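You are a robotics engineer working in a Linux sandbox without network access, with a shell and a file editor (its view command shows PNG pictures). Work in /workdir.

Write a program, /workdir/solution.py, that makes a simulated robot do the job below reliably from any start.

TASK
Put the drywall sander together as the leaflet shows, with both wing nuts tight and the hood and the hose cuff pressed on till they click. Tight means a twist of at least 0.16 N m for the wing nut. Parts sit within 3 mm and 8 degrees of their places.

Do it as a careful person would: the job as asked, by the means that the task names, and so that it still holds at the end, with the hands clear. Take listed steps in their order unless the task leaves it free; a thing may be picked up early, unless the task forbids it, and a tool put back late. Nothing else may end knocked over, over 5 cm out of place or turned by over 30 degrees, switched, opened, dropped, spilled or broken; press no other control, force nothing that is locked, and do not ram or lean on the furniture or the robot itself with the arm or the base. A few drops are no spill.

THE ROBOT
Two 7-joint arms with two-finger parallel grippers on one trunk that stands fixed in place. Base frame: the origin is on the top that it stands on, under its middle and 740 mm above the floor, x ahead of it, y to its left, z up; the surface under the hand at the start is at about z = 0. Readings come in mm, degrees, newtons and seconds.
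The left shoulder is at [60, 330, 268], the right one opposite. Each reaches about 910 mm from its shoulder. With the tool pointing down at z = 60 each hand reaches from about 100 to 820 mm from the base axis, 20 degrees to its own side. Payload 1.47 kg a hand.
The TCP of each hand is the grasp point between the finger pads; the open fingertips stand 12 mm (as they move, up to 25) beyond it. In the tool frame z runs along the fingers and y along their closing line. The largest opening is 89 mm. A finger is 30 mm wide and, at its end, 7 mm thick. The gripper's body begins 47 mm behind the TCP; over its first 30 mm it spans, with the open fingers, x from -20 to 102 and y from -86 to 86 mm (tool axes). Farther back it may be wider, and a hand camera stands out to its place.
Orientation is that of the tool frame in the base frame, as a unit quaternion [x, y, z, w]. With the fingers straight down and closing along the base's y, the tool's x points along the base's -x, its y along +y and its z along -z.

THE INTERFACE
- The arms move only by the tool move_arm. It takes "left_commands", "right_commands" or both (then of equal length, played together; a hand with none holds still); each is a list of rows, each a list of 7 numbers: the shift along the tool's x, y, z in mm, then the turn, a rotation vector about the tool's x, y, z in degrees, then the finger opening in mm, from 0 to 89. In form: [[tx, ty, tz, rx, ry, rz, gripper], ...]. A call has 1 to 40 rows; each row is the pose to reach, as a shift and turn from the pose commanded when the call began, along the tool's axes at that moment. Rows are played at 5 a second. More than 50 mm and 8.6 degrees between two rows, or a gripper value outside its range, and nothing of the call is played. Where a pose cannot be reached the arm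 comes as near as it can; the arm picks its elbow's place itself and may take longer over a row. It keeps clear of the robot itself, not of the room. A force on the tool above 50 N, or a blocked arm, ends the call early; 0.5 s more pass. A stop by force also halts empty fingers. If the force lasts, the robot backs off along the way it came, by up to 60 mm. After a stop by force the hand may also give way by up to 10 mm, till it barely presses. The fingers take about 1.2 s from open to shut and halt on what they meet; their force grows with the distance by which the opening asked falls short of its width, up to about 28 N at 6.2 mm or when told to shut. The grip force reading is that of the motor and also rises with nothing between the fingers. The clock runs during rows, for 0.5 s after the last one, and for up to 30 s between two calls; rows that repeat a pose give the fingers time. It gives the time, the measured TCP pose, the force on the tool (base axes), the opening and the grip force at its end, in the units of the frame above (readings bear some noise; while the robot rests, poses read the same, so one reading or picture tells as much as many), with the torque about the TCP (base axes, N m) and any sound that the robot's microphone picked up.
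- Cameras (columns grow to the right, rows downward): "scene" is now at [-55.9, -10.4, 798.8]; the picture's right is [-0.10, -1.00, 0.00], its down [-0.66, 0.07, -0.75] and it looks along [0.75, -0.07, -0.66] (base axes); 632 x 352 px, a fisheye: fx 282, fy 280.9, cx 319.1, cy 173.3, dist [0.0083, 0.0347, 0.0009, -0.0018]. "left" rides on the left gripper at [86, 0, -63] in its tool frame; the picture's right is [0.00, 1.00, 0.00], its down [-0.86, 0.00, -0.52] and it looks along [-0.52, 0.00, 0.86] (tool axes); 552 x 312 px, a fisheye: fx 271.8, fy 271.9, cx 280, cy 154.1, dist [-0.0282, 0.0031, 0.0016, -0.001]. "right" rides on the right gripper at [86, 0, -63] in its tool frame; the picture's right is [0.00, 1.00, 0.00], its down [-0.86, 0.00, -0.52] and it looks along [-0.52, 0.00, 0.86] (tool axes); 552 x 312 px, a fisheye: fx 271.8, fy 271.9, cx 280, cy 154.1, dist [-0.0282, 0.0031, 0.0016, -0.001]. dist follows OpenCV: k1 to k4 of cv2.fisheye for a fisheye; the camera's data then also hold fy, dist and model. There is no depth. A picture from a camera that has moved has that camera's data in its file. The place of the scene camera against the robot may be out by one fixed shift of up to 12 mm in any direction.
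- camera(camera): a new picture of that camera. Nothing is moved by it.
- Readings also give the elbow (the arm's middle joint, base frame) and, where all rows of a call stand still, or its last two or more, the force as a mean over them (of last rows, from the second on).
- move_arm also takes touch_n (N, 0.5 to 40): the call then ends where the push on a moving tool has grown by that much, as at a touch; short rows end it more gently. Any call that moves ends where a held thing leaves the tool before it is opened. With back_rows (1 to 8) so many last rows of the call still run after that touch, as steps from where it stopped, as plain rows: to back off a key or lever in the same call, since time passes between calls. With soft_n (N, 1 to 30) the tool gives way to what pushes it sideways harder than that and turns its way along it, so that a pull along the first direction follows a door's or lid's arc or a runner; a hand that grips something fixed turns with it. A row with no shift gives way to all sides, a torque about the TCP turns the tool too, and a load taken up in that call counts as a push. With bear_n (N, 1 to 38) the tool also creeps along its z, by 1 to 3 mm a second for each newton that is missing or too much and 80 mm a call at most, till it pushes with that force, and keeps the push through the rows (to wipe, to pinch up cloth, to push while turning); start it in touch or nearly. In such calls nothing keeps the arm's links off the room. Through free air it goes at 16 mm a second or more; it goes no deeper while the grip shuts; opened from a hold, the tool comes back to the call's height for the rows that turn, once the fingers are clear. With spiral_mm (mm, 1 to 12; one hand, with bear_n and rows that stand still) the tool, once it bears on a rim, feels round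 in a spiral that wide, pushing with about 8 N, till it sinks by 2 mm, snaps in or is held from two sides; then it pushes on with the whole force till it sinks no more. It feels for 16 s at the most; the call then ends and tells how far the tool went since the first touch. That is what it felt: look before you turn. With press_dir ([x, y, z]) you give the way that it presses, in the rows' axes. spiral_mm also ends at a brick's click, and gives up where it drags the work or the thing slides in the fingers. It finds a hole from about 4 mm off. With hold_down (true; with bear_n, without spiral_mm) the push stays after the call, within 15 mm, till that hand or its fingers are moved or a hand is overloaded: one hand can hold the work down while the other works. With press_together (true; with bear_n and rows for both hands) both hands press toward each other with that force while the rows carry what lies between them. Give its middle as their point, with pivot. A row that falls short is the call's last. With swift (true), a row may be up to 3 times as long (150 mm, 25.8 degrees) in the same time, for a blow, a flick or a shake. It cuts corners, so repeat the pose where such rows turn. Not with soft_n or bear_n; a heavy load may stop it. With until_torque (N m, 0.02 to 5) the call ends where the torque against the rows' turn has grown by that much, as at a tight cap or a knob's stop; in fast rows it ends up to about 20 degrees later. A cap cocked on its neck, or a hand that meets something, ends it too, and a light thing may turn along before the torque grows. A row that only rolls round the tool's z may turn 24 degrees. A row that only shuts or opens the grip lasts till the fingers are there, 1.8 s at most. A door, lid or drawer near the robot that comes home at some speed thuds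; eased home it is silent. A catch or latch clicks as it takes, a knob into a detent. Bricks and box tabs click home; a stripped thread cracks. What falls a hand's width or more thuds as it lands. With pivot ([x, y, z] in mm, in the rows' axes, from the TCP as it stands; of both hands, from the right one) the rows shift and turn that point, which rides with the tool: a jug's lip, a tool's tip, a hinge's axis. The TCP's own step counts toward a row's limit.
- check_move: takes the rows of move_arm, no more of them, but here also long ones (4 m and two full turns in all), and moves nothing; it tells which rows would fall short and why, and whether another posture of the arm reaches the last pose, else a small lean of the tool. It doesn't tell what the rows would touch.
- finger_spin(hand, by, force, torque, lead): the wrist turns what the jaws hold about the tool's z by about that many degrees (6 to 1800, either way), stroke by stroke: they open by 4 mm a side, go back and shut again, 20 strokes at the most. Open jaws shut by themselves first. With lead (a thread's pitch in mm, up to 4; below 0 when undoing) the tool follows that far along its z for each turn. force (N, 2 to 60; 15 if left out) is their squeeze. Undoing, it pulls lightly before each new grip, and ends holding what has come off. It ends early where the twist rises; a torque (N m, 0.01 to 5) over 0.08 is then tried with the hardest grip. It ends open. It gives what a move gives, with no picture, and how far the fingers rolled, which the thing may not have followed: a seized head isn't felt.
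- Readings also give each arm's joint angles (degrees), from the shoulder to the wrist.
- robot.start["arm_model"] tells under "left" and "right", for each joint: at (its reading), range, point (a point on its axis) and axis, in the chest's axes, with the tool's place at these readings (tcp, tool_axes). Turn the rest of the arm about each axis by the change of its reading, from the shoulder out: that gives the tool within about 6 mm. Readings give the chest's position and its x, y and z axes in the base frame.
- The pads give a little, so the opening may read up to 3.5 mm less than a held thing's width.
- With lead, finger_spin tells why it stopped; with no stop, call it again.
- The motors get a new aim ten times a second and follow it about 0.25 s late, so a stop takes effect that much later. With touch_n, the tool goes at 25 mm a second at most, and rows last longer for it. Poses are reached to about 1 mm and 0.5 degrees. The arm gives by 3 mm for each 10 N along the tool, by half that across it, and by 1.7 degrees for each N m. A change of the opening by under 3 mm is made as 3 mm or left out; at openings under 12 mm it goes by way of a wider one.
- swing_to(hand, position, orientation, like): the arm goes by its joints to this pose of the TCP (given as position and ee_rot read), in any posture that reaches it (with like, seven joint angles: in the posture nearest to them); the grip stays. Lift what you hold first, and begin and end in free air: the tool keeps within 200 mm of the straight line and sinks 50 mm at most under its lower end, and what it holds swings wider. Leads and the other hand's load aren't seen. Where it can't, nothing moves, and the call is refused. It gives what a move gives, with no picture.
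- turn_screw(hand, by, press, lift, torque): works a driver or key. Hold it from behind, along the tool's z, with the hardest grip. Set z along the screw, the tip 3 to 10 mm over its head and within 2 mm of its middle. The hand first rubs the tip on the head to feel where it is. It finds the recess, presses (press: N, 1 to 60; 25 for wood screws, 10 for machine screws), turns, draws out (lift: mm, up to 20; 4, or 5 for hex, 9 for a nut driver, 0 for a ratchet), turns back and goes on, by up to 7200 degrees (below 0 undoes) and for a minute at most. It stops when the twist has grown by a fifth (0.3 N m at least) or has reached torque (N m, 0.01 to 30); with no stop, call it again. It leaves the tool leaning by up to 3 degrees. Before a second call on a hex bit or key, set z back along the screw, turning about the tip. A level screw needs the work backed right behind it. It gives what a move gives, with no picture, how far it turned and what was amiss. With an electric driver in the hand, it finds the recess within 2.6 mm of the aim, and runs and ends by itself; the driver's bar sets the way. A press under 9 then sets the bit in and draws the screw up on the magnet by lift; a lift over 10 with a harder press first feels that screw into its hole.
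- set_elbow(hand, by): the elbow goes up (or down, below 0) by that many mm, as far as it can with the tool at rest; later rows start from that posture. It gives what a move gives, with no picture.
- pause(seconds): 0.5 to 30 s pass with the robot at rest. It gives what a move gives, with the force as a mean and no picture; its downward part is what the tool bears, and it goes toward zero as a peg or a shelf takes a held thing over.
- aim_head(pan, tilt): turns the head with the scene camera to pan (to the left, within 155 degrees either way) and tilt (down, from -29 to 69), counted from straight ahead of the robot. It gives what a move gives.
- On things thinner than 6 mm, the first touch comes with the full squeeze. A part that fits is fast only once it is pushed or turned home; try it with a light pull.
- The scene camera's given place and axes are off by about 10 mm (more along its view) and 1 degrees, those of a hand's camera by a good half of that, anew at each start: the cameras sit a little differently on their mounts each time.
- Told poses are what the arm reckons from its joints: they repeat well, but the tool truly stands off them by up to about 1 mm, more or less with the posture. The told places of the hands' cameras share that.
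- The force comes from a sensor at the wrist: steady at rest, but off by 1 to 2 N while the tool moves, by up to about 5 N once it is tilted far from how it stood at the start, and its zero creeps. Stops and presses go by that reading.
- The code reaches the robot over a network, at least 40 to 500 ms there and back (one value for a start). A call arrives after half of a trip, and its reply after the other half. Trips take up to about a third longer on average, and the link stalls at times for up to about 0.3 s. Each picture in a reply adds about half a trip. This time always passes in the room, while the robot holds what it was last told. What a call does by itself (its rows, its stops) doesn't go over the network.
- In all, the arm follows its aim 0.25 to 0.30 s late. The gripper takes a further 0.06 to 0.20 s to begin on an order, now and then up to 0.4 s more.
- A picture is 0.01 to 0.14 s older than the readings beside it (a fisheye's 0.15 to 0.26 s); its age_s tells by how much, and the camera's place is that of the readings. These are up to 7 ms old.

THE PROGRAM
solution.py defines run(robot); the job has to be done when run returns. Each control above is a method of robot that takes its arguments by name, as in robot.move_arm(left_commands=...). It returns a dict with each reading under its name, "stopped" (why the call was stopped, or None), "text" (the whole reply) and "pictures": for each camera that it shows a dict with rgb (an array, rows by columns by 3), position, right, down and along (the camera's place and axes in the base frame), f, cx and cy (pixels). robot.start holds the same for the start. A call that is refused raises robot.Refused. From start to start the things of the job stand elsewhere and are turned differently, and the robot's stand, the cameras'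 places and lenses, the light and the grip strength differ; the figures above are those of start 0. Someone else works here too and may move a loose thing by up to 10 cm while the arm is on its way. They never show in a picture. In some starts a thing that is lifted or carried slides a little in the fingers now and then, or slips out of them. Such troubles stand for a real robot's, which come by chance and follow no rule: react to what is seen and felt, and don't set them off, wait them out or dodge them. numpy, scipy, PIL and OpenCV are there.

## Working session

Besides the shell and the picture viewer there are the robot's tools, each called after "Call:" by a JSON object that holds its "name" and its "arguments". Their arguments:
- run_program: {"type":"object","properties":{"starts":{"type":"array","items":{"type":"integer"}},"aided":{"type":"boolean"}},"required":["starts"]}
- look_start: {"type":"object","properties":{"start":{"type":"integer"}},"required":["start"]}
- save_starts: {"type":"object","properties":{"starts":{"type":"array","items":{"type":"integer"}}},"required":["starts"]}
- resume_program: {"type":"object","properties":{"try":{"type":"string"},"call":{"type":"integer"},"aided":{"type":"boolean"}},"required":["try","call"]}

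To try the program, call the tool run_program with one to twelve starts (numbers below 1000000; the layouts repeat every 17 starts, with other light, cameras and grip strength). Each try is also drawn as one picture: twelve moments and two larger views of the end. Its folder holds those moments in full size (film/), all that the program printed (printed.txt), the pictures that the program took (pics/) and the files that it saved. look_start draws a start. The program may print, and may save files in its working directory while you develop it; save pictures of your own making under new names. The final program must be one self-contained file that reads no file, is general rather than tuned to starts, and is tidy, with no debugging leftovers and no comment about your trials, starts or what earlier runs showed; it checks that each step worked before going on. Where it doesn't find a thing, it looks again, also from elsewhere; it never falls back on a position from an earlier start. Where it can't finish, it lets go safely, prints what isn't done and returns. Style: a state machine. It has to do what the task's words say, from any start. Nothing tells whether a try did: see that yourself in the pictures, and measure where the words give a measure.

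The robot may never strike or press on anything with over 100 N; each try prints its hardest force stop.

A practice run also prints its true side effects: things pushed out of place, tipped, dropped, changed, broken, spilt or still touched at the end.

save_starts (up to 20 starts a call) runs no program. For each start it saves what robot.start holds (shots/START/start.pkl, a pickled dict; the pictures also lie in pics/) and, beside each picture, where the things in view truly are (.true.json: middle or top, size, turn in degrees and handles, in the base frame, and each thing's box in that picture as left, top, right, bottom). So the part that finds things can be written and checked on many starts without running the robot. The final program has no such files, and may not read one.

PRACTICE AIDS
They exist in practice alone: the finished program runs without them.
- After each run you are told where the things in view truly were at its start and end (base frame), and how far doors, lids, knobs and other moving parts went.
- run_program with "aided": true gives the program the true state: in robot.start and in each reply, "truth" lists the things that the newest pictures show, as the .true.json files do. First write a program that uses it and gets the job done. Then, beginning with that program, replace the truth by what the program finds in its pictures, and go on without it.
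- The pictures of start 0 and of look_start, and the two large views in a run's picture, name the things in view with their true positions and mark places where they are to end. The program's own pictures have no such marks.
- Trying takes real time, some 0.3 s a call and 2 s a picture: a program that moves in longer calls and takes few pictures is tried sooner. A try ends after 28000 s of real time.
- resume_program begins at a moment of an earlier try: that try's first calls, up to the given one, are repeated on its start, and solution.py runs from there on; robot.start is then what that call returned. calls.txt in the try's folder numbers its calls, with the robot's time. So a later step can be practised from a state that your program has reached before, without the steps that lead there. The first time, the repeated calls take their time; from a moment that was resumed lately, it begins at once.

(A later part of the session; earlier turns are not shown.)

```bash
cd /workdir; cat src/30_arms.py
```

```text
# ---------------------------------------------------------------- the arms

PAD_HALF_WIDTH = 15.0
WIDE_OPEN = 89.0
HOVER = 45.0
TRAVEL_HEIGHT = 160.0
JOINT_RESERVE = (0, 0, 0, 0, 0, 0, 12)
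PARKED = np.array([-65.0, -10, 0, 115, 0, 75, 0])
BASE_GUARD = np.array([12.0, 0, 85, 89])
CAMERA_ON_TOOL = pose(np.array([[0, 1, 0], [-0.857, 0, -0.515], [-0.515, 0, 0.857]]).T, (86, 0, -63))


def tip_length(opening):
    """How far the fingertips stand beyond the TCP; their links swing on an arc."""
    return np.sqrt(55.0 ** 2 - (35.5 - (WIDE_OPEN - opening) / 2) ** 2) - 30.0


def finger_solids(opening):
    tip, inner = tip_length(opening), opening / 2
    solids = []
    for side in (-1, 1):
        solids.append(box(both(PAD_HALF_WIDTH), side * np.array([inner, inner + 7]), (tip - 38, tip)))
        solids.append(box(both(10), side * np.array([inner + 7, inner + 14]), (tip - 55, tip - 11)))
        solids.append(box(both(13), side * np.array([inner + 2, inner + 24]), (tip - 70, tip - 38)))
    return solids


def finger_balls(opening):
    """The fingers as balls (x, y, z, radius) in the tool frame."""
    tip, inner = tip_length(opening), opening / 2
    balls = []
    for side in (-1, 1):
        pad = itertools.product(np.linspace(-14, 14, 8), (1, 6), (1, 5, 10, 18, 27, 36))
        balls += [(x, side * (inner + y), tip - z, 1) for x, y, z in pad]
        back = itertools.product((-6, 0, 6), (15, 24, 33, 42))
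        balls += [(x, side * (inner + 10), tip - z, 4.5) for x, z in back]
        balls += [(0, side * (inner + y), tip - z, 14) for y, z in ((10, 48), (22, 58))]
        balls += [(0, side * (56 + inner / 3), -z, 14) for z in (48, 66)]
    return np.array(balls, float)


def finger_ends(opening):
    """The corners of the fingertips, as balls of no size."""
    across = [side * (opening / 2 + out) for side in both(1) for out in (0, 7)]
    return np.array(list(itertools.product(both(PAD_HALF_WIDTH), across, [tip_length(opening)], [0])))


HAND_BALLS = np.array(
    [(0, y, -z, r) for y in (-32, 0, 32) for z, r in ((68, 24), (92, 28))]
    + [(0, y, -z, 35) for y in both(15) for z in (115, 140)]
    + [(0, 0, -z, 41) for z in (170, 200, 230, 255)]
    + [(86, y, -z, 19) for y in both(8) for z in (66, 80)]
    + [(62, 0, -92, 12), (42, 0, -104, 12)]
    + [(-38, y, -z, 22) for y in both(12) for z in (96, 112)], float)


POSTURE_SEEDS = ([(swivel, 0, 60) for swivel in (0, 40, -40, 80, -80)] + [(0, twist, 60) for twist in both(80)]
                 + [(0, twist, -40) for twist in both(60)])


class Chain:
    """Kinematics of one arm, for many postures at once."""

    def __init__(self, model, chest):
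        self.rest = np.array(model["at"], float)
        self.low, self.high = np.array(model["range"], float).T + np.outer((1, -1), JOINT_RESERVE)
        self.points = apply(chest, model["point"])
        axes = np.array(model["axis"]) @ chest[:3, :3].T
        self.axes = axes / np.linalg.norm(axes, axis=1, keepdims=True)
        self.cross = np.array([np.cross(np.eye(3), axis) for axis in self.axes])
        turn = Rotation.from_matrix(np.array(model["tool_axes"]).T).as_matrix()
        self.tool = chest @ pose(turn, model["tcp"])
        self.shoulder = self.points[0]

    def forward(self, joints):
        """Tool poses, and a point on each joint's axis with its direction."""
        angles = np.radians(joints - self.rest)[..., None, None]
        turns = np.eye(3) + np.sin(angles) * self.cross + (1 - np.cos(angles)) * (self.cross @ self.cross)
        steps = np.tile(np.eye(4), (len(joints), 7, 1, 1))
        steps[..., :3, :3] = turns
        steps[..., :3, 3] = self.points - (turns @ self.points[..., None])[..., 0]
        for i in range(1, 7):
            steps[:, i] = steps[:, i - 1] @ steps[:, i]
        points = (steps[..., :3, :3] @ self.points[..., None])[..., 0] + steps[..., :3, 3]
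        axes = (steps[..., :3, :3] @ self.axes[..., None])[..., 0]
        return steps[:, 6] @ self.tool, points, axes

    def jacobian(self, tool, points, axes):
        lever = (tool[:, None, :3, 3] - points) / 1000
        return np.concatenate([np.cross(axes, lever), axes], -1).transpose(0, 2, 1)

    def step(self, joints, goals, damping=1e-6):
        """The least change of the joints towards the goals, as the arm itself makes it."""
        tool, points, axes = self.forward(joints)
        turn = Rotation.from_matrix(goals[..., :3, :3] @ tool[:, :3, :3].transpose(0, 2, 1))
        error = np.hstack([(goals[..., :3, 3] - tool[:, :3, 3]) / 1000, turn.as_rotvec()])
        J = self.jacobian(tool, points, axes)
        weights = np.linalg.solve(J @ J.transpose(0, 2, 1) + damping * np.eye(6), error[..., None])
        change = np.degrees(J.transpose(0, 2, 1) @ weights)[..., 0]
        change *= 25 / np.maximum(np.abs(change).max(1, keepdims=True), 25)
        return joints + change, np.linalg.norm(error, axis=1)

    def follow(self, joints, path):
        """Postures along a tool path (steps x starts x 7), NaN from where it is lost."""
        postures, lost = [], np.zeros(len(joints), bool)
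        for goal in path:
            before = joints
            for _ in range(4):
                joints, error = self.step(joints, goal)
            lost |= (error > 1e-3) | (np.abs(joints - before).max(1) > 24)
            postures.append(np.where(lost[:, None], np.nan, joints))
        return np.array(postures)

    def solve(self, goals):
        """Several postures for each tool pose (goals x tries x 7), NaN where none was found."""
        signs = np.sign(self.forward(np.array([[0, 0, 0, 180.0, 0, 0, 0]]))[2][0, :, 2])
        seeds = []
        for goal in goals:
            bearing = heading(goal[:3, 3] - 240 * goal[:3, 2] - self.shoulder)
            seeds += [[signs[0] * (bearing - swivel), -10, signs[2] * swivel, 130, twist, wrist, 0]
                      for swivel, twist, wrist in POSTURE_SEEDS]
        joints = np.array(seeds, float)
        goals = np.repeat(goals, len(joints) // len(goals), 0)
        left = self.forward(joints)[0][:, :3, :3].transpose(0, 2, 1) @ goals[:, :3, :3]
        roll = np.arctan2(left[:, 1, 0] - left[:, 0, 1], left[:, 0, 0] + left[:, 1, 1])
        joints[:, 6] = np.degrees(roll) * np.sign(self.axes[6] @ self.tool[:3, 2])
        for damping in np.geomspace(1e-2, 1e-5, 24):
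            joints, error = self.step(joints, goals, damping)
            joints[:, 6] = wrap(joints[:, 6])
            joints[:, :6] = np.clip(joints[:, :6], self.low[:6] + 9, self.high[:6] - 9)
        joints[error > 1e-3] = np.nan
        return joints.reshape(-1, len(POSTURE_SEEDS), 7)

    def balls(self, points, axes):
        """Upper arm and forearm as balls (postures x balls x 4)."""
        shoulder, top, elbow, wrist = points[:, 1], points[:, 2], points[:, 3], points[:, 4]
        bend = wrist + axes[:, 4] * np.sum((elbow - wrist) * axes[:, 4], -1, keepdims=True)
        beside = -np.sign(self.shoulder[1]) * axes
        balls = [(shoulder + t * (top - shoulder) + out * beside[:, 1], r)
                 for t, out, r in ((-0.05, 85, 42), (-0.1, 0, 70), (0.3, 25, 72), (0.6, 0, 55), (0.85, 0, 55))]
        balls += [(elbow + out * beside[:, 3], 58) for out in both(35)]
        balls += [(bend + t * (wrist - bend) + out * beside[:, 3], r)
                  for t, out, r in ((0.15, -25, 64), (0.35, 0, 50), (0.55, 0, 48))]
        balls += [(bend + t * (wrist - bend) + out * beside[:, 5], r)
                  for t, out, r in ((0.76, -25, 54), (1, -35, 50), (1, 30, 50))]
        return np.stack([np.c_[centre, np.full(len(centre), r)] for centre, r in balls], 1)


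def ball_gap(a, b):
    """Least distance between two sets of balls, for each posture."""
    apart = np.linalg.norm(a[:, :, None, :3] - b[:, None, :, :3], axis=-1)
    return (apart - a[:, :, None, 3] - b[:, None, :, 3]).min((1, 2))


def placed_balls(poses, balls):
    centres = apply(np.asarray(poses), balls[:, :3])
    return np.concatenate([centres, np.broadcast_to(balls[:, 3:], centres.shape[:-1] + (1,))], -1)


class Arm:
    """One arm: its readings, its moves, and the planning of its ways."""

    def __init__(self, cell, name):
        self.cell, self.name = cell, name
        start = cell.reading
        chest = pose(np.array(start["chest axes"]).T, start["chest position"])
        self.chain = Chain(start["arm_model"][name], chest)
        self.commanded = self.tool
        self.opening = WIDE_OPEN if self.width > WIDE_OPEN - 2 else self.width
        self.mount = np.eye(4)
        self.calibrated = False
        self.load = None
        self.side = np.sign(self.chain.shoulder[1])
        self.parking_place = self.chain.forward(PARKED[None])[0][0, :3, 3]

    def read(self, key):
        return np.array(self.cell.reading[f"{self.name}_{key}"], float)

    @property
    def tool(self):
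        return pose(Rotation.from_quat(self.read("ee_rot")).as_matrix(), self.read("position"))

    @property
    def width(self):
        return float(self.read("grip_width"))

    @property
    def joints(self):
        return self.read("joint angles")

    @property
    def other(self):
        return next(arm for arm in self.cell.arms if arm is not self)

    def rows(self, path):
        """Tool poses as rows, their turn vectors running on past a half turn."""
        back, rows, turn = inverse(self.commanded), [], np.zeros(3)
        for step in (back @ goal for goal in path):
            short = turn_vector(step)
            long = short - 360 * short / max(np.linalg.norm(short), 1e-9)
            turn = min(short, long, key=lambda way: np.linalg.norm(way - turn))
            rows.append([*map(float, step[:3, 3]), *map(float, turn), float(self.opening)])
        return rows

    def play(self, path, pressing=False, **options):
        """Plays tool poses as rows, in as few calls as will do; tells why it stopped, if it did.

        The arm's small standing error is taken up as it goes, unless it is meant to give under a push.
        """
        path = list(path)
        while path:
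            rows = list(itertools.takewhile(lambda row: np.linalg.norm(row[3:6]) < 200, self.rows(path[:40])))
            reply = self.cell.call("move_arm", **{f"{self.name}_commands": rows}, **options)
            goal, path = path[len(rows) - 1], path[len(rows):]
            distance, angle = gap(goal, self.tool)
            if pressing and not reply["stopped"]:
                self.commanded = goal
            elif reply["stopped"] or distance > 2.5 or angle > 1.5:
                self.commanded = self.tool
            else:
                drift = inverse(goal) @ self.tool
                self.commanded = goal @ shift(*0.3 * drift[:3, 3]) @ spin(*0.3 * turn_vector(drift))
            if reply["stopped"]:
                return reply["stopped"]
        return None

    def move(self, goal, step=40.0, rest=0, **options):
        return self.play(tool_line(self.commanded, goal, step=step) + [goal] * rest, **options)

    def feel(self, goal, force, slow=12.0):
        """Moves straight to a pose, the last stretch slowly, till it touches; tells whether it did."""
        way = goal[:3, 3] - self.commanded[:3, 3]
        length = max(np.linalg.norm(way), 1e-6)
        slow = min(slow, length)
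        marks = np.r_[np.linspace(length, slow, int(np.ceil((length - slow) / 8)) + 1)[1:],
                      np.linspace(slow, 0, min(int(slow / (1.2 if force < 20 else 0.6)), 28) + 2)[1:], 0]
        if self.play([shift(*-way * mark / length) @ goal for mark in marks], pressing=True, touch_n=force):
            return True
        short = (goal - self.tool)[:3, 3] @ way / length
        if short > 1.5:
            self.play([shift(*-way * short / length) @ goal], pressing=True)
        return short > 1.5

    def grip(self, opening):
        opening = float(np.clip(opening, 0, WIDE_OPEN))
        if opening != self.opening:
            self.opening = opening
            self.play([self.commanded])
        return self.width

    def picture(self):
        return Picture(self.cell.call("camera", camera=self.name)["pictures"][self.name], self)

    def body(self, joints):
        """The whole arm as balls."""
        tool, points, axes = self.chain.forward(joints[None])
        fingers = np.array([(0, y, -10, 36) for y in both(28)], float)
        hand = placed_balls(tool, np.vstack([HAND_BALLS, fingers]))
        return np.concatenate([self.chain.balls(points, axes), hand], 1)

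    def ease(self, postures, shared=True, agile=True):
        """How much room each posture has, to limits, to the robot and to the room; above 0 will do.

        shared: the other arm counts where it stands, not where it parks.
        """
        shape = postures.shape[:-1]
        postures = postures.reshape(-1, 7)
        ease = np.full(len(postures), -1e3)
        found = ~np.isnan(postures[:, 0])
        if found.any():
            joints = postures[found]
            tool, points, axes = self.chain.forward(joints)
            links, hand = self.chain.balls(points, axes), placed_balls(tool, HAND_BALLS)
            outer = np.concatenate([links[:, -3:], hand], 1)
            margins = [np.minimum(joints - self.chain.low, self.chain.high - joints).min(1) - 4,
                       ball_gap(outer, links[:, :5]) - 5,
                       self.cell.room.clearance(links[:, 3:]) - 12]
            if agile:
                agility = np.linalg.svd(self.chain.jacobian(tool, points, axes), compute_uv=False)[:, -1]
                margins.append((agility - 0.035) * 500)
            neighbour = self.other.body(self.other.joints if shared or self.other.is_parked() else PARKED)
            margins.append(ball_gap(np.concatenate([links, hand], 1), neighbour) - 10)
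            for arm in self.cell.arms:
                pads = apply(tool, [(0, y, 0) for y in both(20)]) - arm.chain.shoulder * (1, 1, 0) - BASE_GUARD[:3]
                pads[..., 2] = np.maximum(pads[..., 2], 0)
                margins.append(2 * (np.linalg.norm(pads, axis=-1).min(1) - BASE_GUARD[3]))
            ease[found] = np.min(margins, 0)
        return ease.reshape(shape)

    def comfort(self, postures, shared=True):
        """Above 0 for a posture that will do: 1 where it is roomy and plain, less where cramped or twisted."""
        ease = self.ease(postures, shared)
        twist = np.nan_to_num(np.abs(postures[..., [2, 4]]).sum(-1))
        return np.clip(ease / 25, 0, 1) / (1 + (twist / 150) ** 2)

    def reaches(self, goals, shared=False):
        """The comfort of the best posture for each tool pose."""
        return self.comfort(self.chain.solve(np.array(goals)), shared).max(1) if len(goals) else np.zeros(0)

    def room_for_hand(self, tools, opening=None):
        """Clearance of the hand and what it holds at each of these poses."""
        balls = [HAND_BALLS, finger_balls(self.opening if opening is None else opening)[::3]]
        if self.load:
            balls.append(placed_balls(self.load.in_hand, self.load.part.shape.balls))
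        return self.cell.room.clearance(placed_balls(tools, np.vstack(balls)))

    def upright(self, T, scatter=0.0):
        """A fingers-down pose near T, at a handy distance from the shoulder."""
        x, y, yaw = scatter * self.cell.dice.normal(size=3)
        out = np.array([max(T[0, 3] + x, 280), T[1, 3] + y]) - self.chain.shoulder[:2]
        at = self.chain.shoulder[:2] + out * np.clip(np.linalg.norm(out), 300, 600) / np.linalg.norm(out)
        return tool_pose((*at, max(T[2, 3], TRAVEL_HEIGHT)), tool_angles(T)[1] + yaw)

    def routes(self, goal):
        """Tool paths to the goal: plain ones first, then detours by way of upright poses."""
        start = self.commanded
        ways = [(height, None) for height in (0, TRAVEL_HEIGHT)] + [(TRAVEL_HEIGHT, 0), (260, None), (260, 0)]
        for height, scatter in ways + [(TRAVEL_HEIGHT, 40), (260, 40)] * 2:
            out, back = [start, raised(start, height)], [raised(goal, height), goal]
            if scatter is not None:
                out.append(self.upright(out[-1], scatter))
                back.insert(0, self.upright(back[0], scatter))
            yaw = wrap(tool_angles(back[0])[1] - tool_angles(out[-1])[1])
            for winding in (0, -360 * np.sign(yaw)):
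                yield polyline(start, out[1:]) + tool_line(out[-1], back[0], winding) + polyline(back[0], back[1:])

    def postures(self, goal, then=(), shared=True):
        """Plainly reached postures at a pose from which the poses `then` can follow, the best first."""
        postures = self.chain.solve(goal[None])[0]
        postures = postures[self.ease(postures, shared) > 0]
        if not len(postures):
            return postures, np.zeros(0)
        above = raised(goal, TRAVEL_HEIGHT)
        way_out = self.chain.follow(postures, [goal] + polyline(goal, [above, self.upright(above)]))
        way_out[..., 6] = np.clip(way_out[..., 6], -150, 150)
        plain = (self.ease(way_out, shared).min(0) > 0) & (np.abs(way_out[-1, :, 4]) < 75) & (way_out[-1, :, 5] > 0)
        comfort = plain * self.comfort(self.chain.follow(postures, [goal] + polyline(goal, then)), shared).min(0)
        best = [i for i in np.argsort(-comfort) if comfort[i] > 0]
        return postures[best], comfort[best]

    def can_descend(self, goal):
        return self.postures(shift(z=HOVER) @ goal, [goal], shared=False)[1].max(initial=0) > 0.08

    def travel(self, goal, then=(), rest=0):
        """Goes to a pose in free air, in a posture from which the poses `then` can follow."""
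        onward = polyline(goal, then)
        ends, comfort = self.postures(goal, then)
        if not len(ends):
            raise Blocked(f"the {self.name} arm has no posture for that pose")
        for _ in range(3):
            slack = min(0.0, self.ease(self.joints[None])[0] - 3)
            for path in filter(self.is_clear, self.routes(goal)):
                if self.runs_well(path, onward, 0.5 * comfort[0], slack):
                    return self.finish(path, rest)
                index, hops = self.junction(path, ends[comfort > 0.6 * comfort[0]], slack)
                if hops and self.allows(path[:index + 1]):
                    self.finish(path[:index + 1])
                    self.swivel(hops)
                    if self.runs_well(path[index:], onward, 0.25 * comfort[0], slack):
                        return self.finish(path[index:], rest)
                    break
            else:
                break
        raise Blocked(f"no clear way for the {self.name} arm")

    def is_clear(self, path):
        """Whether hand and load have room along a path: as much as at its ends, and more between them."""
        tools = np.array([self.commanded, *path])
        room = self.room_for_hand(tools)
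        away = np.linalg.norm(tools[:, None, :3, 3] - tools[[0, -1], :3, 3], axis=-1)
        return np.all(room > np.minimum((np.minimum(room[[0, -1]], 20) - 3 + 0.2 * away).min(1), 30))

    def runs_well(self, path, onward, comfort, slack):
        along = self.chain.follow(self.joints[None], path + onward)[:, 0]
        return (self.comfort(along[len(path) - 1:]).min() > comfort and self.ease(along).min() > slack
                and self.allows(path + onward))

    def junction(self, path, ends, slack):
        """Where on a path the elbow can swing over into a posture that arrives well, and the postures between."""
        out = self.chain.follow(self.joints[None], path)
        back = self.chain.follow(ends, path[::-1])[::-1]
        usable = ((np.minimum.accumulate(self.ease(out)) > slack) & (self.room_for_hand(np.array(path)) > 30)[:, None]
                  & (np.minimum.accumulate(self.ease(back)[::-1])[::-1] > 0))
        change = np.where(usable, np.abs(out - back).max(-1), np.inf)
        index, end = np.unravel_index(change.argmin(), change.shape)
        if not 5 < change[index, end] < 150:
            return 0, []
        between = np.linspace(out[index, 0], back[index, end], 3 * int(change[index, end] / 30 + 1) + 1)
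        for _ in range(6):
            between, error = self.chain.step(between, path[index])
        smooth = error.max() < 1e-3 and np.abs(np.diff(between, axis=0)).max() < 20
        return index, list(between[3::3]) if smooth and self.ease(between, agile=False).min() > slack else []

    def swivel(self, postures):
        """Swings the arm through postures that leave the tool where it is."""
        tool = self.commanded
        for joints in postures:
            try:
                reply = self.cell.call(
                    "swing_to", hand=self.name, position=tool[:3, 3].tolist(), like=joints.tolist(),
                    orientation=Rotation.from_matrix(tool[:3, :3]).as_quat().tolist())
            except self.cell.robot.Refused:
                return
            self.commanded = self.tool
            if reply["stopped"]:
                raise Setback(f"the {self.name} arm was stopped: {reply['stopped']}")

    def finish(self, path, rest=0):
        stopped = self.play(path + path[-1:] * rest)
        if stopped or gap(self.tool, path[-1])[0] > 6:
            raise Setback(f"the {self.name} arm did not arrive: {stopped or 'it fell short'}")

    def allows(self, path):
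        """Asks the robot whether the arm can follow this path from where it stands."""
        picks = np.unique(np.linspace(0, len(path) - 1, 40).round().astype(int))
        reply = self.cell.robot.check_move(**{f"{self.name}_commands": self.rows([path[i] for i in picks])})
        return "fall short" not in reply["text"]

    def travel_to_any(self, goals, rest=0):
        """Goes to the first of these poses that can be reached."""
        goals = [T for T, room in zip(goals, self.room_for_hand(np.array(goals))) if room > 15]
        tries = 0
        for batch in range(0, len(goals), 8):
            for goal, comfort in zip(goals[batch:], self.reaches(goals[batch:batch + 8], shared=True)):
                if comfort > 0.2 and tries < 5:
                    tries += 1
                    with contextlib.suppress(Blocked):
                        return self.travel(goal, rest=rest)
        raise Blocked(f"the {self.name} arm reaches none of the poses asked")

    def draw_back(self):
        """Takes a hand that has little room straight towards its shoulder."""
        if self.room_for_hand(self.commanded[None])[0] < 20:
            inward = (self.chain.shoulder - self.commanded[:3, 3]) * (1, 1, 0)
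            self.move(shift(*100 * inward / np.linalg.norm(inward)) @ self.commanded)

    def is_parked(self):
        return np.linalg.norm(self.read("position") - self.parking_place) < 40

    def park(self):
        """Turns the arm away to its own side."""
        if not self.is_parked():
            rolls = np.clip(self.joints[6], (-120, -60, 0), (120, 60, 0))
            self.travel_to_any(list(self.chain.forward(np.array([np.r_[PARKED[:6], roll] for roll in rolls]))[0]))


class Cell:
    """The robot, its last readings, and what is known of the room."""

    def __init__(self, robot):
        self.robot, self.reading = robot, dict(robot.start)
        self.dice = np.random.default_rng(0)
        self.arms = [Arm(self, "left"), Arm(self, "right")]
        self.room = Room([arm.chain.shoulder for arm in self.arms])
        self.clicks = 0

    def call(self, name, **arguments):
        reply = getattr(self.robot, name)(**arguments)
        self.reading.update(reply)
        self.clicks += sum(line.startswith("heard") and ("snap" in line or "click" in line)
                           for line in reply["text"].splitlines())
        return reply
```

```bash
cd /workdir; cat src/40_grasps.py
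```

```text
# ---------------------------------------------------------------- grasps

MOST_LEAN = 66.0
THINKING_TIME = 25.0
LATTICE = np.array(list(itertools.product(range(150, 501, 25), range(-600, 601, 25), [0])), float)
FRAME_WIDTH = 56.0
BOARD_SLIDES = (35, 30, 25, 20)
NUDGE = 55.0


def pinch(*contacts, closing):
    return np.array(contacts, float), np.array(closing, float)


def round_pinches(radius, z, angles=range(0, 180, 15), x=0.0):
    """Pinches across a round piece."""
    return [pinch(*apply(shift(x, 0, z) @ spin(z=angle), [(-radius, 0, 0), (radius, 0, 0)]), closing=spin(z=angle)[:3, 0])
            for angle in angles]


def wing_tips(up):
    """The level pinch across the wing tips of a lying nut, so low that it catches a tip that touches the ground."""
    closing = np.cross(up, UP) / np.linalg.norm(np.cross(up, UP))
    middle = 16 * UP + up * ((NUT.corners @ up).min() + 3.1 - 16 * up[2])
    return pinch(middle - 18.8 * closing, middle + 18.8 * closing, closing=closing)


def diagonals(up):
    """The level pinches from the foot of a lying nut to either of its wing tips."""
    across = np.cross(up, UP) / np.linalg.norm(np.cross(up, UP))
    pinches = []
    for side in both(1):
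        closing = (np.cross(across, up) + side * across) / np.sqrt(2)
        reach = NUT.corners @ closing
        contacts = np.array([NUT.corners[np.abs(reach - end) < 0.8].mean(0) for end in (reach.min(), reach.max())])
        sunk = np.maximum((NUT.corners @ up).min() + 3.1 - contacts @ up, 0)
        pinches.append(pinch(*contacts + np.outer(sunk, up), closing=closing))
    return pinches


class Handling:
    """How a shape may be taken.

    fitting: the pinches to fit it with, from above and so deep; turning: those to stand it up with;
    slant: how far aslant it may be let go; freeing: lesser pinches, to get it out of a tight place.
    """

    def __init__(self, fitting, depths, turning, slant, freeing=()):
        self.fitting, self.depths, self.turning, self.slant, self.freeing = fitting, depths, turning, slant, freeing


HANDLING = {
    BAR: Handling([pinch((-13, 0, 10), (13, 0, 10), closing=(1, 0, 0))], (7.5, 6, 4.5, 3),
                  [pinch((-13, y, z), (13, y, z), closing=(1, 0, 0)) for y in (0, -25, 25) for z in (1, 9)]
                  + [pinch((x, y, 0), (x, y, 10), closing=(0, 0, 1)) for x in both(9) for y in (0, -25, 25)], 50),
    NUT: Handling([pinch((-1.5, 0, 21), (1.5, 0, 21), closing=(1, 0, 0))], (6.5,),
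                  [pinch((0, 0, 0), (0, -11, 21), (0, 11, 21), closing=(0, 0, 1)),
                   pinch((-7.5, 0, 10), (7.5, 0, 10), closing=(1, 0, 0))], 26,
                  [pinch((0, 5 * side, 0), (0, 13 * side, 21), closing=(0, 0, 1)) for side in both(1)]
                  + [pinch((0, -17.5, 11), (0, 17.5, 11), closing=(0, 1, 0))]),
    GRID: Handling([pinch((0, -4, 21), (0, 4, 21), closing=(0, 1, 0))], (14, 12),
                   [pinch((x, -4, 18), (x, 4, 18), closing=(0, 1, 0)) for x in (0, -15, 15)]
                   + [pinch((x, -23, z), (x, 23, z), closing=(0, 1, 0)) for x in (0, -40, 40) for z in (1, 5)], 40),
    HOOD: Handling([pinch((-5, -14, 70), (-5, 14, 70), closing=(0, 1, 0))], (12,),
                   [pinch((x, -14, 70), (x, 14, 70), closing=(0, 1, 0)) for x in (-10, -35)]
                   + [port for z in (50, 62) for port in round_pinches(16, z, (-24, -12, 0, 12, 24), PORT_X)], 22),
    RING: Handling(round_pinches(21.5, 18), (13, 10, 7),
                   round_pinches(21.5, 13) + round_pinches(21.5, 5), 40),
    CUFF: Handling(round_pinches(18, 48), (12,), round_pinches(18, 46) + round_pinches(20, 14), 18),
}


class Grasp:
    """An arm's hold on a part: the tool's pose in the part's frame, the width, and the opening before."""

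    def __init__(self, arm, tool, width, opening):
        self.arm, self.tool, self.width, self.opening = arm, tool, width, opening


class Plan:
    """A grasp, and the seats that the thing then goes to, the places where it is put down, or the way it is slid."""

    def __init__(self, grasp, seats=(), places=(), slide=None):
        self.grasp, self.seats, self.places, self.slide = grasp, seats, places, slide


def plain_grasp(arm, shape):
    """The first of a shape's fitting grasps."""
    (contacts, closing), depth = HANDLING[shape].fitting[0], HANDLING[shape].depths[0]
    width = np.ptp(contacts @ closing)
    return Grasp(arm, tool_pose(contacts.mean(0) + (tip_length(width) - depth) * UP, heading(closing) + 90), width, width)


def turns_at_seat(shape):
    """The rolls that the hand makes with a part at its seat."""
    return [spin(z=angle) for angle in range(0, 226 if shape is NUT else 1, 45)]


def hand_balls(tools, opening):
    return placed_balls(tools, np.vstack([finger_balls(opening), HAND_BALLS]))


def lean_angles(directions):
    """How far each direction is from straight up."""
    return np.degrees(np.arccos(np.clip(directions[..., 2], -1, 1)))


def leaning(slant):
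    """For a hand's direction, a part's direction that goes up: its own axis, or up to so far towards the hand."""
    def up_for(hand):
        lean = lean_angles(hand)
        return spin(*lean_of(hand) * np.clip(lean - 30, 0, slant) / max(lean, 1))[:3, 2]
    return up_for


def clears_ground(shape, grasp, up):
    """Whether the hand stays off the ground when it sets a part down with its direction `up` upwards."""
    balls = hand_balls([shape.resting(spin(*-lean_of(up)), (0, 0), 0) @ grasp.tool], grasp.width)[0]
    return (balls[:, 2] - balls[:, 3]).min() > (-1 if up[2] > 0.5 else -4)


def lies(shape, place):
    return shape is NUT and abs(place[2, 2]) < 0.7


def turning_pinches(shape, place):
    return HANDLING[shape].turning + ([wing_tips(place[2, :3])] if lies(shape, place) else [])


def freeing_pinches(shape, place):
    lesser = diagonals(place[2, :3]) if lies(shape, place) else []
    return [*turning_pinches(shape, place), *HANDLING[shape].freeing, *lesser]


class Planner:
    """Chooses how a part is taken and where it goes."""

    def __init__(self, cell):
        self.room, self.arms = cell.room, cell.arms
        self.favourite, self.blocked, self.fitters = None, None, self.arms
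        self.least_room, self.deadline = 0, 0
        self.spurned, self.descents, self.handy = [], {}, {}

    def plan(self, part, favourite, blocked=None):
        """The next move with a part, made by the favourite arm unless the other does it much better.

        blocked: the part out of whose way it is only to be taken.
        """
        self.favourite, self.blocked, self.descents = favourite, blocked, {}
        self.fitters = self.arms if blocked else [arm for arm in self.arms
                                                  if self.usable_seats(part, plain_grasp(arm, part.shape))]
        searches = [self.shifting] if blocked else [self.fitting, self.standing_up, self.preparing]
        for self.least_room, search in [*itertools.product((2.5, 0.8), searches), (0.8, self.shifting)]:
            plan = self.fitters and self.in_time(search, part)
            if plan:
                return plan
        return None

    def in_time(self, search, part):
        """Runs a search that gives up when its time is spent."""
        self.deadline = time.process_time() + THINKING_TIME
        return search(part, part.place)

    def has_time(self):
        return time.process_time() < self.deadline

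    def can_descend(self, arm, tool):
        """Whether an arm can come down to a pose; the answer serves for the poses near it too."""
        key = (arm.name, *np.round(tool[:3, 3] / 25), *np.round(tool[:3, 1:3].ravel() * 12))
        if key not in self.descents:
            self.descents[key] = arm.can_descend(tool)
        return self.descents[key]

    def handiness(self, arm, points):
        """How comfortably an arm works at points, with its fingers down."""
        keys = [(arm.name, round(x), round(y)) for x, y, _ in points]
        new = [key for key in keys if key not in self.handy]
        comfort = arm.reaches([tool_pose((x, y, 50), yaw) for _, x, y in new for yaw in both(90)])
        self.handy.update(zip(new, comfort.reshape(-1, 2).max(1)))
        return np.array([self.handy[key] for key in keys])

    def is_spurned(self, tool):
        return any(distance < 6 and angle < 12 for distance, angle in (gap(tool, other) for other in self.spurned))

    def options(self, place, pinch, first, approaches, offsets, strain, least_margin):
        """Grasps by one pinch that an arm reaches, as (merit, arm's number, tool pose) arrays."""
        contacts, closing = pinch
        span = contacts @ closing
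        tip = tip_length(np.ptp(span))
        middle = contacts.mean(0) + closing * ((span.min() + span.max()) / 2 - span.mean())
        first = first - closing * (first @ closing)
        first = first / np.linalg.norm(first)
        turns = Rotation.from_rotvec(np.outer(approaches, closing), degrees=True).as_matrix()
        frames = np.concatenate([turns @ np.array([np.cross(y, first), y, first]).T for y in (closing, -closing)])
        lean, later = lean_angles(-frames[:, :, 2] @ place[:3, :3].T), strain(-frames[:, :, 2])
        keep = np.maximum(lean, later) <= MOST_LEAN
        cost = 0.004 * (lean ** 2 + later ** 2)[keep] + 8 * abs(place[2, :3] @ closing)
        frames = frames[keep]
        steps = np.array([(aside, 0, tip - depth) for aside, depth in offsets])
        tools = np.tile(np.eye(4), (len(frames), len(steps), 1, 1))
        tools[..., :3, :3] = frames[:, None]
        tools[..., :3, 3] = middle - steps @ frames.transpose(0, 2, 1)
        sunk = np.maximum(0.3 - self.room.headroom(placed_balls(place @ tools, finger_ends(np.ptp(span)))), 0)
        tools[..., :3, 3] += sunk[..., None] * place[2, :3]
        touch = (contacts - tools[..., None, :3, 3]) @ tools[..., :3, :3]
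        sideways = (PAD_HALF_WIDTH - np.abs(touch[..., 0])).min(-1)
        margin = np.minimum(sideways, (tip - touch[..., 2]).min(-1))
        firm = (margin > least_margin) & (sunk < 2)
        comfort = np.zeros((len(frames), len(self.arms)))
        comfort[firm.any(1)] = np.array([arm.reaches(place @ tools[firm.any(1), 0]) for arm in self.arms]).T
        ease = 4 * comfort + [3 * (arm is self.favourite) for arm in self.arms]
        hold = 1.2 * np.minimum(margin, 7) + 0.3 * margin + 0.2 * np.minimum(sideways, 12)
        merit = (hold - cost[:, None])[..., None] + ease[:, None]
        attitude, offset, arm = np.nonzero(firm[..., None] & (comfort > 0.1)[:, None])
        return merit[attitude, offset, arm], arm, tools[attitude, offset]

    def grasps(self, part, place, pinches, *style):
        """The grasps for which there is room, the best first; the style is that of `options`."""
        body = Thing(part.shape, place)
        waiting = []
        for pinch_ in pinches:
            if abs(place[2, :3] @ pinch_[1]) < 0.45:
                width = float(np.ptp(pinch_[0] @ pinch_[1]))
                waiting += zip(*self.options(place, pinch_, *style), itertools.repeat(round(width, 1)))
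        waiting.sort(key=lambda item: -item[0])
        ready = []
        while (waiting or ready) and self.has_time():
            if waiting and (not ready or ready[-1][0] < waiting[0][0] + 6):
                batch, waiting = waiting[:200], waiting[200:]
                for width in {item[3] for item in batch}:
                    merit, arms, tools, _ = zip(*[item for item in batch if item[3] == width])
                    room, opening = self.room_to_close(part, body, place @ np.array(tools), width)
                    ready += [(merit[i] + 1.5 * min(room[i], 4), Grasp(self.arms[arms[i]], tools[i], width, opening[i]))
                              for i in np.flatnonzero(room > self.least_room)]
                ready.sort(key=lambda item: item[0])
            else:
                grasp = ready.pop()[1]
                tool = place @ grasp.tool
                if (self.can_descend(grasp.arm, tool) and not self.is_spurned(tool)
                        and self.free_above(part, body, tool, grasp.opening)):
                    yield grasp

    def turning_grasps(self, part, place, pinches, up_for, least_margin):
        """Grasps to put a part down anew with; up_for tells its direction that goes up, from that of the hand."""
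        def strain(hands):
            return np.array([angle_between(hand, up_for(hand)) for hand in hands])

        offsets = list(itertools.product(range(-12, 13, 2), np.arange(2, 13, 1.5)))
        grasps = self.grasps(part, place, pinches, -place[2, :3], np.arange(-60, 61, 6), offsets, strain, least_margin)
        return (grasp for grasp in grasps if clears_ground(part.shape, grasp, up_for(-grasp.tool[:3, 2])))

    def room_to_close(self, part, body, tools, width):
        """The room for fingers that close on a part, and the opening that gives the most."""
        shut = hand_balls(tools, width)
        room = np.where(self.room.headroom(shut) > 0.2, self.room.elbowroom(shut, [part]), -1)
        openings = np.minimum(width + np.array([16, 11, 7]), WIDE_OPEN)
        rooms = np.full((len(openings), len(tools)), -1.0)
        for row, opening in zip(rooms, openings):
            todo = (room > self.least_room) & (rooms.max(0) < 4)
            balls = hand_balls(tools[todo], opening)
            row[todo] = np.minimum(self.room.elbowroom(balls, [part]), body.distance(balls))
        return np.minimum(room, rooms.max(0)), openings[rooms.argmax(0)]

    def free_above(self, part, body, tool, opening):
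        balls = hand_balls([shift(z=z) @ tool for z in (3, 7, 12, 20, 30, HOVER)], opening)
        return min(self.room.elbowroom(balls, [part]).min(), body.distance(balls).min()) > self.least_room

    def fitting(self, part, place):
        """The plan by which a part goes from a place straight to one of its seats, if there is one."""
        handling = HANDLING[part.shape]
        if lean_angles(place[:3, 2]) > 25:
            return None
        offsets = list(itertools.product((0,), handling.depths))
        grasps = self.grasps(part, place, handling.fitting, -UP, [0], offsets, lean_angles, 1.4)
        for grasp in itertools.islice(grasps, 12):
            seats = self.usable_seats(part, grasp)
            if seats:
                return Plan(grasp, seats=seats)
        return None

    def usable_seats(self, part, grasp):
        """The seats at which the arm has room with this grasp, the most comfortable first."""
        seats = self.room.seats(part.shape)
        tools = np.array([self.room.plate.place @ seat @ grasp.tool @ turn
                          for seat in seats for turn in turns_at_seat(part.shape)])
        room = self.room.elbowroom(hand_balls(tools, grasp.width + 6), [part]).reshape(len(seats), -1).min(1)
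        body = self.room.elbowroom(placed_balls(tools, HAND_BALLS), [part]).reshape(len(seats), -1).min(1)
        comfort = grasp.arm.reaches(tools).reshape(len(seats), -1).min(1) * (room > -1) * np.clip(body / 25, 0, 1)
        merit = comfort.copy()
        if part.shape is HOOD:
            ports = [apply(self.room.plate.place @ seat, (PORT_X, 0, 0)) for seat in seats]
            merit += 2 * sum(self.handiness(arm, ports) for arm in self.arms)
        return [seats[i] for i in np.argsort(-merit) if comfort[i] > 0.2]

    def spots(self, part, near, giver, takers, least_way=0):
        """Places on the boards and round the plate; the roomiest, nearest and handiest for both hands first."""
        points = LATTICE + np.outer(self.room.ground(LATTICE), UP)
        way = np.linalg.norm(points - near, axis=1)
        room = self.room.elbowroom(np.c_[points + 3 * UP, np.full(len(points), 35)][:, None], [part])
        on_board = points[:, 2] == BOARD_FLOOR
        free = (room > -5) & (way > least_way) & (on_board | (np.linalg.norm(points - self.room.plate.middle, axis=1) < 240))
        if self.blocked:
            away = np.linalg.norm(np.vstack([points, near]) - self.blocked.middle, axis=1)
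            free &= away[:-1] > away[-1] + 40
        points = points[free]
        handy = np.minimum(self.handiness(giver, points), np.max([self.handiness(arm, points) for arm in takers], 0))
        merit = (room - 0.04 * way + 5 * on_board)[free] + 60 * np.minimum(handy, 0.7)
        chosen = []
        for point in points[[i for i in np.argsort(-merit) if handy[i] > 0.15]]:
            if len(chosen) < 14 and all(np.linalg.norm(point - other) > 45 for other in chosen):
                chosen.append(point)
        return chosen

    def put_downs(self, part, grasp, up, spots):
        """Poses for the part on a free spot, with its direction `up` upwards; the best first, few to a spot."""
        if not spots:
            return
        attitude = spin(*-lean_of(up))
        places = np.array([part.shape.resting(spin(z=yaw) @ attitude, spot, spot[2])
                           for spot in spots for yaw in range(0, 360, 20)])
        tools = places @ grasp.tool
        around = self.room.elbowroom(placed_balls(places, part.shape.balls), [part])
        hand = self.room.elbowroom(hand_balls(tools, grasp.width + 16), [part])
        comfort = np.zeros(len(places))
        roomy = (around > 10) & (hand > 5)
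        comfort[roomy] = grasp.arm.reaches(tools[roomy])
        merit = np.minimum(around, 35) / 35 + np.minimum(hand, 20) / 20 + comfort - np.arange(len(places)) // 18 / 20
        rank = np.argsort(np.argsort(-merit.reshape(-1, 18)), 1).ravel()
        for i in [i for i in np.argsort(0.1 * rank - merit) if comfort[i] > 0.25][:16]:
            if self.can_descend(grasp.arm, tools[i]):
                yield places[i]

    def places_for(self, arm):
        """Where an arm can put down what it holds: upright if it is held so, else as it hangs."""
        load = arm.load
        up = (arm.tool @ load.in_hand)[2, :3]
        grasp = Grasp(arm, inverse(load.in_hand), load.width, load.width + 16)
        self.blocked, self.descents = None, {}
        spots = self.spots(load.part, arm.tool[:3, 3], arm, self.arms)
        return list(self.put_downs(load.part, grasp, UP if up[2] > 0.9 else up, spots))

    def standing_up(self, part, place):
        """The plan that takes a part from a place and puts it upright where it can be taken for fitting."""
        way = turning_pinches(part.shape, place), leaning(HANDLING[part.shape].slant), 2.4
        spots = {arm: self.spots(part, place[:3, 3], arm, self.fitters) for arm in self.arms}
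        return self.restaging(part, place, way, spots, self.fitting)

    def preparing(self, part, place):
        """The plan that takes a part to where it can be stood up."""
        return self.shifting(part, place, self.standing_up)

    def shifting(self, part, place, leads_on=lambda part, place: True):
        """The plan that lays an upturned part over, or takes a part to a better place as it is."""
        pinches, now = turning_pinches(part.shape, place), place[2, :3]
        flat = np.array([np.sign(now[0]), 0, 0]) if lies(part.shape, place) else now
        ways = [(pinches, leaning(100), 2.4)] if lean_angles(now) > 135 else []
        ways += [(pinches, lambda hand: flat, 2.4), (freeing_pinches(part.shape, place), lambda hand: now, 1.9)]
        spots = {arm: self.spots(part, part.middle, arm, self.arms, least_way=30) for arm in self.arms}
        return next(filter(None, (self.restaging(part, place, way, spots, leads_on) for way in ways)), None)

    def restaging(self, part, place, way, spots, leads_on):
        """A plan to put a part down anew, where the work leads on from; the way is that of `turning_grasps`."""
        up_for, effort = way[1], collections.Counter()
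        for grasp in self.turning_grasps(part, place, *way):
            if effort[grasp.arm] < 10:
                places = self.put_downs(part, grasp, up_for(-grasp.tool[:3, 2]), spots[grasp.arm])
                effort[grasp.arm] += 1
                for first in itertools.islice(places, 5):
                    effort[grasp.arm] += 1
                    if self.has_time() and leads_on(part, settled(part.shape, first)):
                        return Plan(grasp, places=[first, *itertools.islice(places, 3)])
            elif effort.total() >= 20:
                break
            else:
                effort[None] += 0.2
        return None

    def stud_comfort(self, plate):
        """How well the worse stud can be worked at by the better arm, with the plate at a place."""
        tools = np.array([tool_pose(apply(plate, (x, 0, 50)), yaw) for x in both(STUD_X) for yaw in range(0, 360, 45)])
        body = np.clip(self.room.elbowroom(placed_balls(tools, HAND_BALLS), self.room.loose()) / 25, 0, 1)
        comfort = np.array([arm.reaches(tools) * body for arm in self.arms]).reshape(2, 2, 8)
        strokes = np.min([np.roll(comfort, turn, -1) for turn in range(len(turns_at_seat(NUT)))], 0)
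        return strokes.max((0, 2)).min()

    def placing_plate(self):
        """The plan that slides the plate by its frame, as little as will bring both studs within easy reach."""
        plate, best, best_merit = self.room.plate, None, self.stud_comfort(self.room.plate.place)
        if best_merit > 0.3:
            return None
        outline = np.c_[outline_of(PLATE_HALF, 12) + 6 * UP, np.full(48, 5)]
        others = [plate, *self.room.fitted()]
        least = min(self.room.elbowroom(placed_balls([plate.place], outline), others)[0] - 0.5, 5)
        moves = [(max(np.hypot(x, y) / 42, abs(turn) / 20), x, y, turn) for turn in range(-40, 41, 10)
                 for x in range(-78, 79, 13) for y in range(-78, 79, 13)]
        for size, x, y, turn in sorted(moves):
            cost = 0.15 * size + 0.3 * (size > 1)
            if 0.8 - cost < best_merit:
                break
            way = np.array([shift(x * k / 4, y * k / 4) @ plate.place @ spin(z=turn * k / 4) for k in range(5)])
            if self.room.elbowroom(placed_balls(way, outline), others).min() > least:
                merit = min(self.stud_comfort(way[-1]), 0.8) - cost
                grasp = self.frame_grasp(way) if merit > best_merit else None
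                if grasp:
                    best, best_merit = Plan(grasp, places=[way[-1]]), merit
        return best

    def frame_grasp(self, way):
        """A grasp across the plate's frame with which an arm can follow these poses of the plate."""
        at = (PLATE_TOP + 1.5 + tip_length(FRAME_WIDTH)) * UP
        rated = []
        for arm, tool in itertools.product(self.arms, [tool_pose(at, yaw) for yaw in (0, 180)]):
            comfort = arm.postures(shift(z=HOVER) @ way[0] @ tool, list(way[::4] @ tool), shared=False)[1]
            rated.append((comfort.max(initial=0), Grasp(arm, tool, FRAME_WIDTH, FRAME_WIDTH + 18)))
        comfort, grasp = max(rated, key=lambda item: item[0])
        return grasp if comfort > 0.2 else None

    def obstacle(self, part, favourite):
        """The neighbour to take out of a part's way: one without which it could be moved, else one that crowds it."""
        balls, suspects = placed_balls(part.place, part.shape.balls)[None], []
        self.blocked = None
        for other in self.room.loose():
            if other is not part and other.place is not None and np.linalg.norm(other.middle - part.middle) < 170:
                distance, place, other.place = other.distance(balls)[0], other.place, None
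                hinders = bool(self.in_time(self.shifting, part) or self.nudging(part))
                other.place = place
                if hinders or distance < 35:
                    suspects.append((distance - 40 * hinders, other))
        suspects.sort(key=lambda suspect: suspect[0])
        return next((other for _, other in suspects[:3] if self.plan(other, favourite, blocked=part)), None)

    def rim_beside(self, part):
        """The rim that a part on the table lies against."""
        balls = placed_balls(part.place, part.shape.balls)[None]
        rims = self.room.all(RIM) if self.room.ground(part.middle) == 0 else []
        return next((rim for rim in rims if rim.distance(balls)[0] < 35), None)

    def sliding(self, rim, part):
        """The plan that draws a board away from a part, with the shut fingertips inside its far rim."""
        beside = apply(inverse(rim.place), part.middle)[:2]
        axis = np.argmax(np.abs(beside) - BOARD_HALF)
        frame = rim.place @ spin(z=heading(-np.sign(beside) * np.eye(2)[axis]))
        outlines = placed_balls([shift(*length * frame[:3, 0]) @ rim.place for length in (0, *BOARD_SLIDES)],
                                np.c_[outline_of(BOARD_HALF, 20), np.ones(80)])
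        room = np.array([thing.distance(outlines) for thing in self.room.things
                         if thing.place is not None and self.room.ground(thing.middle) != BOARD_FLOOR])
        free = np.all(room[:, 1:] > np.minimum(room[:, :1] - 0.5, 3), 0)
        if not free.any():
            return None
        way = (BOARD_SLIDES[free.argmax()] + 5) * frame[:3, 0]
        for aside, yaw, arm in itertools.product(sorted(range(-60, 61, 15), key=abs), both(90), self.arms):
            tool = frame @ tool_pose((BOARD_HALF[axis] - RIM_WIDTH - 12, aside, BOARD_FLOOR + 1.5 + tip_length(0)), yaw)
            end = shift(*way) @ tool
            if (self.room.elbowroom(hand_balls([tool], 0), [rim]).min() > 5
                    and self.room.elbowroom(placed_balls([end], HAND_BALLS)).min() > 15
                    and arm.postures(shift(z=HOVER) @ tool, [tool, end], shared=False)[1].max(initial=0) > 0.3):
                return Plan(Grasp(arm, inverse(rim.place) @ tool, 0, 0), slide=way)
        return None

    def nudging(self, part):
        """The plan that pushes a part along the ground to where it has more room, with the back of the shut fingers."""
        ground, balls, courses = self.room.ground(part.middle), placed_balls(part.place, part.shape.balls), []
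        for bearing in range(0, 360, 10):
            way = NUDGE * spin(z=bearing)[:3, 0]
            room = self.room.elbowroom(placed_balls([shift(*way * k / 6) for k in range(7)], balls), [part])
            if room.min() > min(room[0] - 0.5, 3) and room[-1] > room[0] + 8 and way[1] * part.middle[1] < 20 * NUDGE:
                courses.append((room[-1], bearing, way))
        for _, bearing, way in sorted(courses, reverse=True):
            behind = (apply(part.place, part.shape.corners) - part.middle) @ -way / NUDGE
            start = shift(*part.middle[:2], ground) @ spin(z=bearing) @ shift(-behind.max() - 12, 0, 1.5)
            for lean, side, flip, arm in itertools.product((15, 30, 45, 55), both(1), both(1), self.arms):
                tool = start @ spin(x=side * lean) @ tool_pose((0, PAD_HALF_WIDTH * side, tip_length(0)), 90 * flip)
                end = shift(*way + way * 5 / NUDGE) @ tool
                if (self.room.elbowroom(hand_balls([tool, end], 0), [part]).min() > 3
                        and self.room.headroom(placed_balls([tool, end], HAND_BALLS)).min() > 10
                        and arm.postures(shift(z=HOVER) @ tool, [tool, end], shared=False)[1].max(initial=0) > 0.15):
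                    return Plan(Grasp(arm, inverse(part.place) @ tool, 0, 0), slide=(end - tool)[:3, 3])
        return None


def settled(shape, place):
    """Where a part that is let go a little aslant comes to stand."""
    if lean_angles(place[:3, 2]) > 52:
        return place
    foot = apply(place, shape.corners)[:, 2].min()
    return shape.resting(pose((spin(*-lean_of(place[:3, 2])) @ place)[:3, :3]), apply(place, shape.middle), foot)
```

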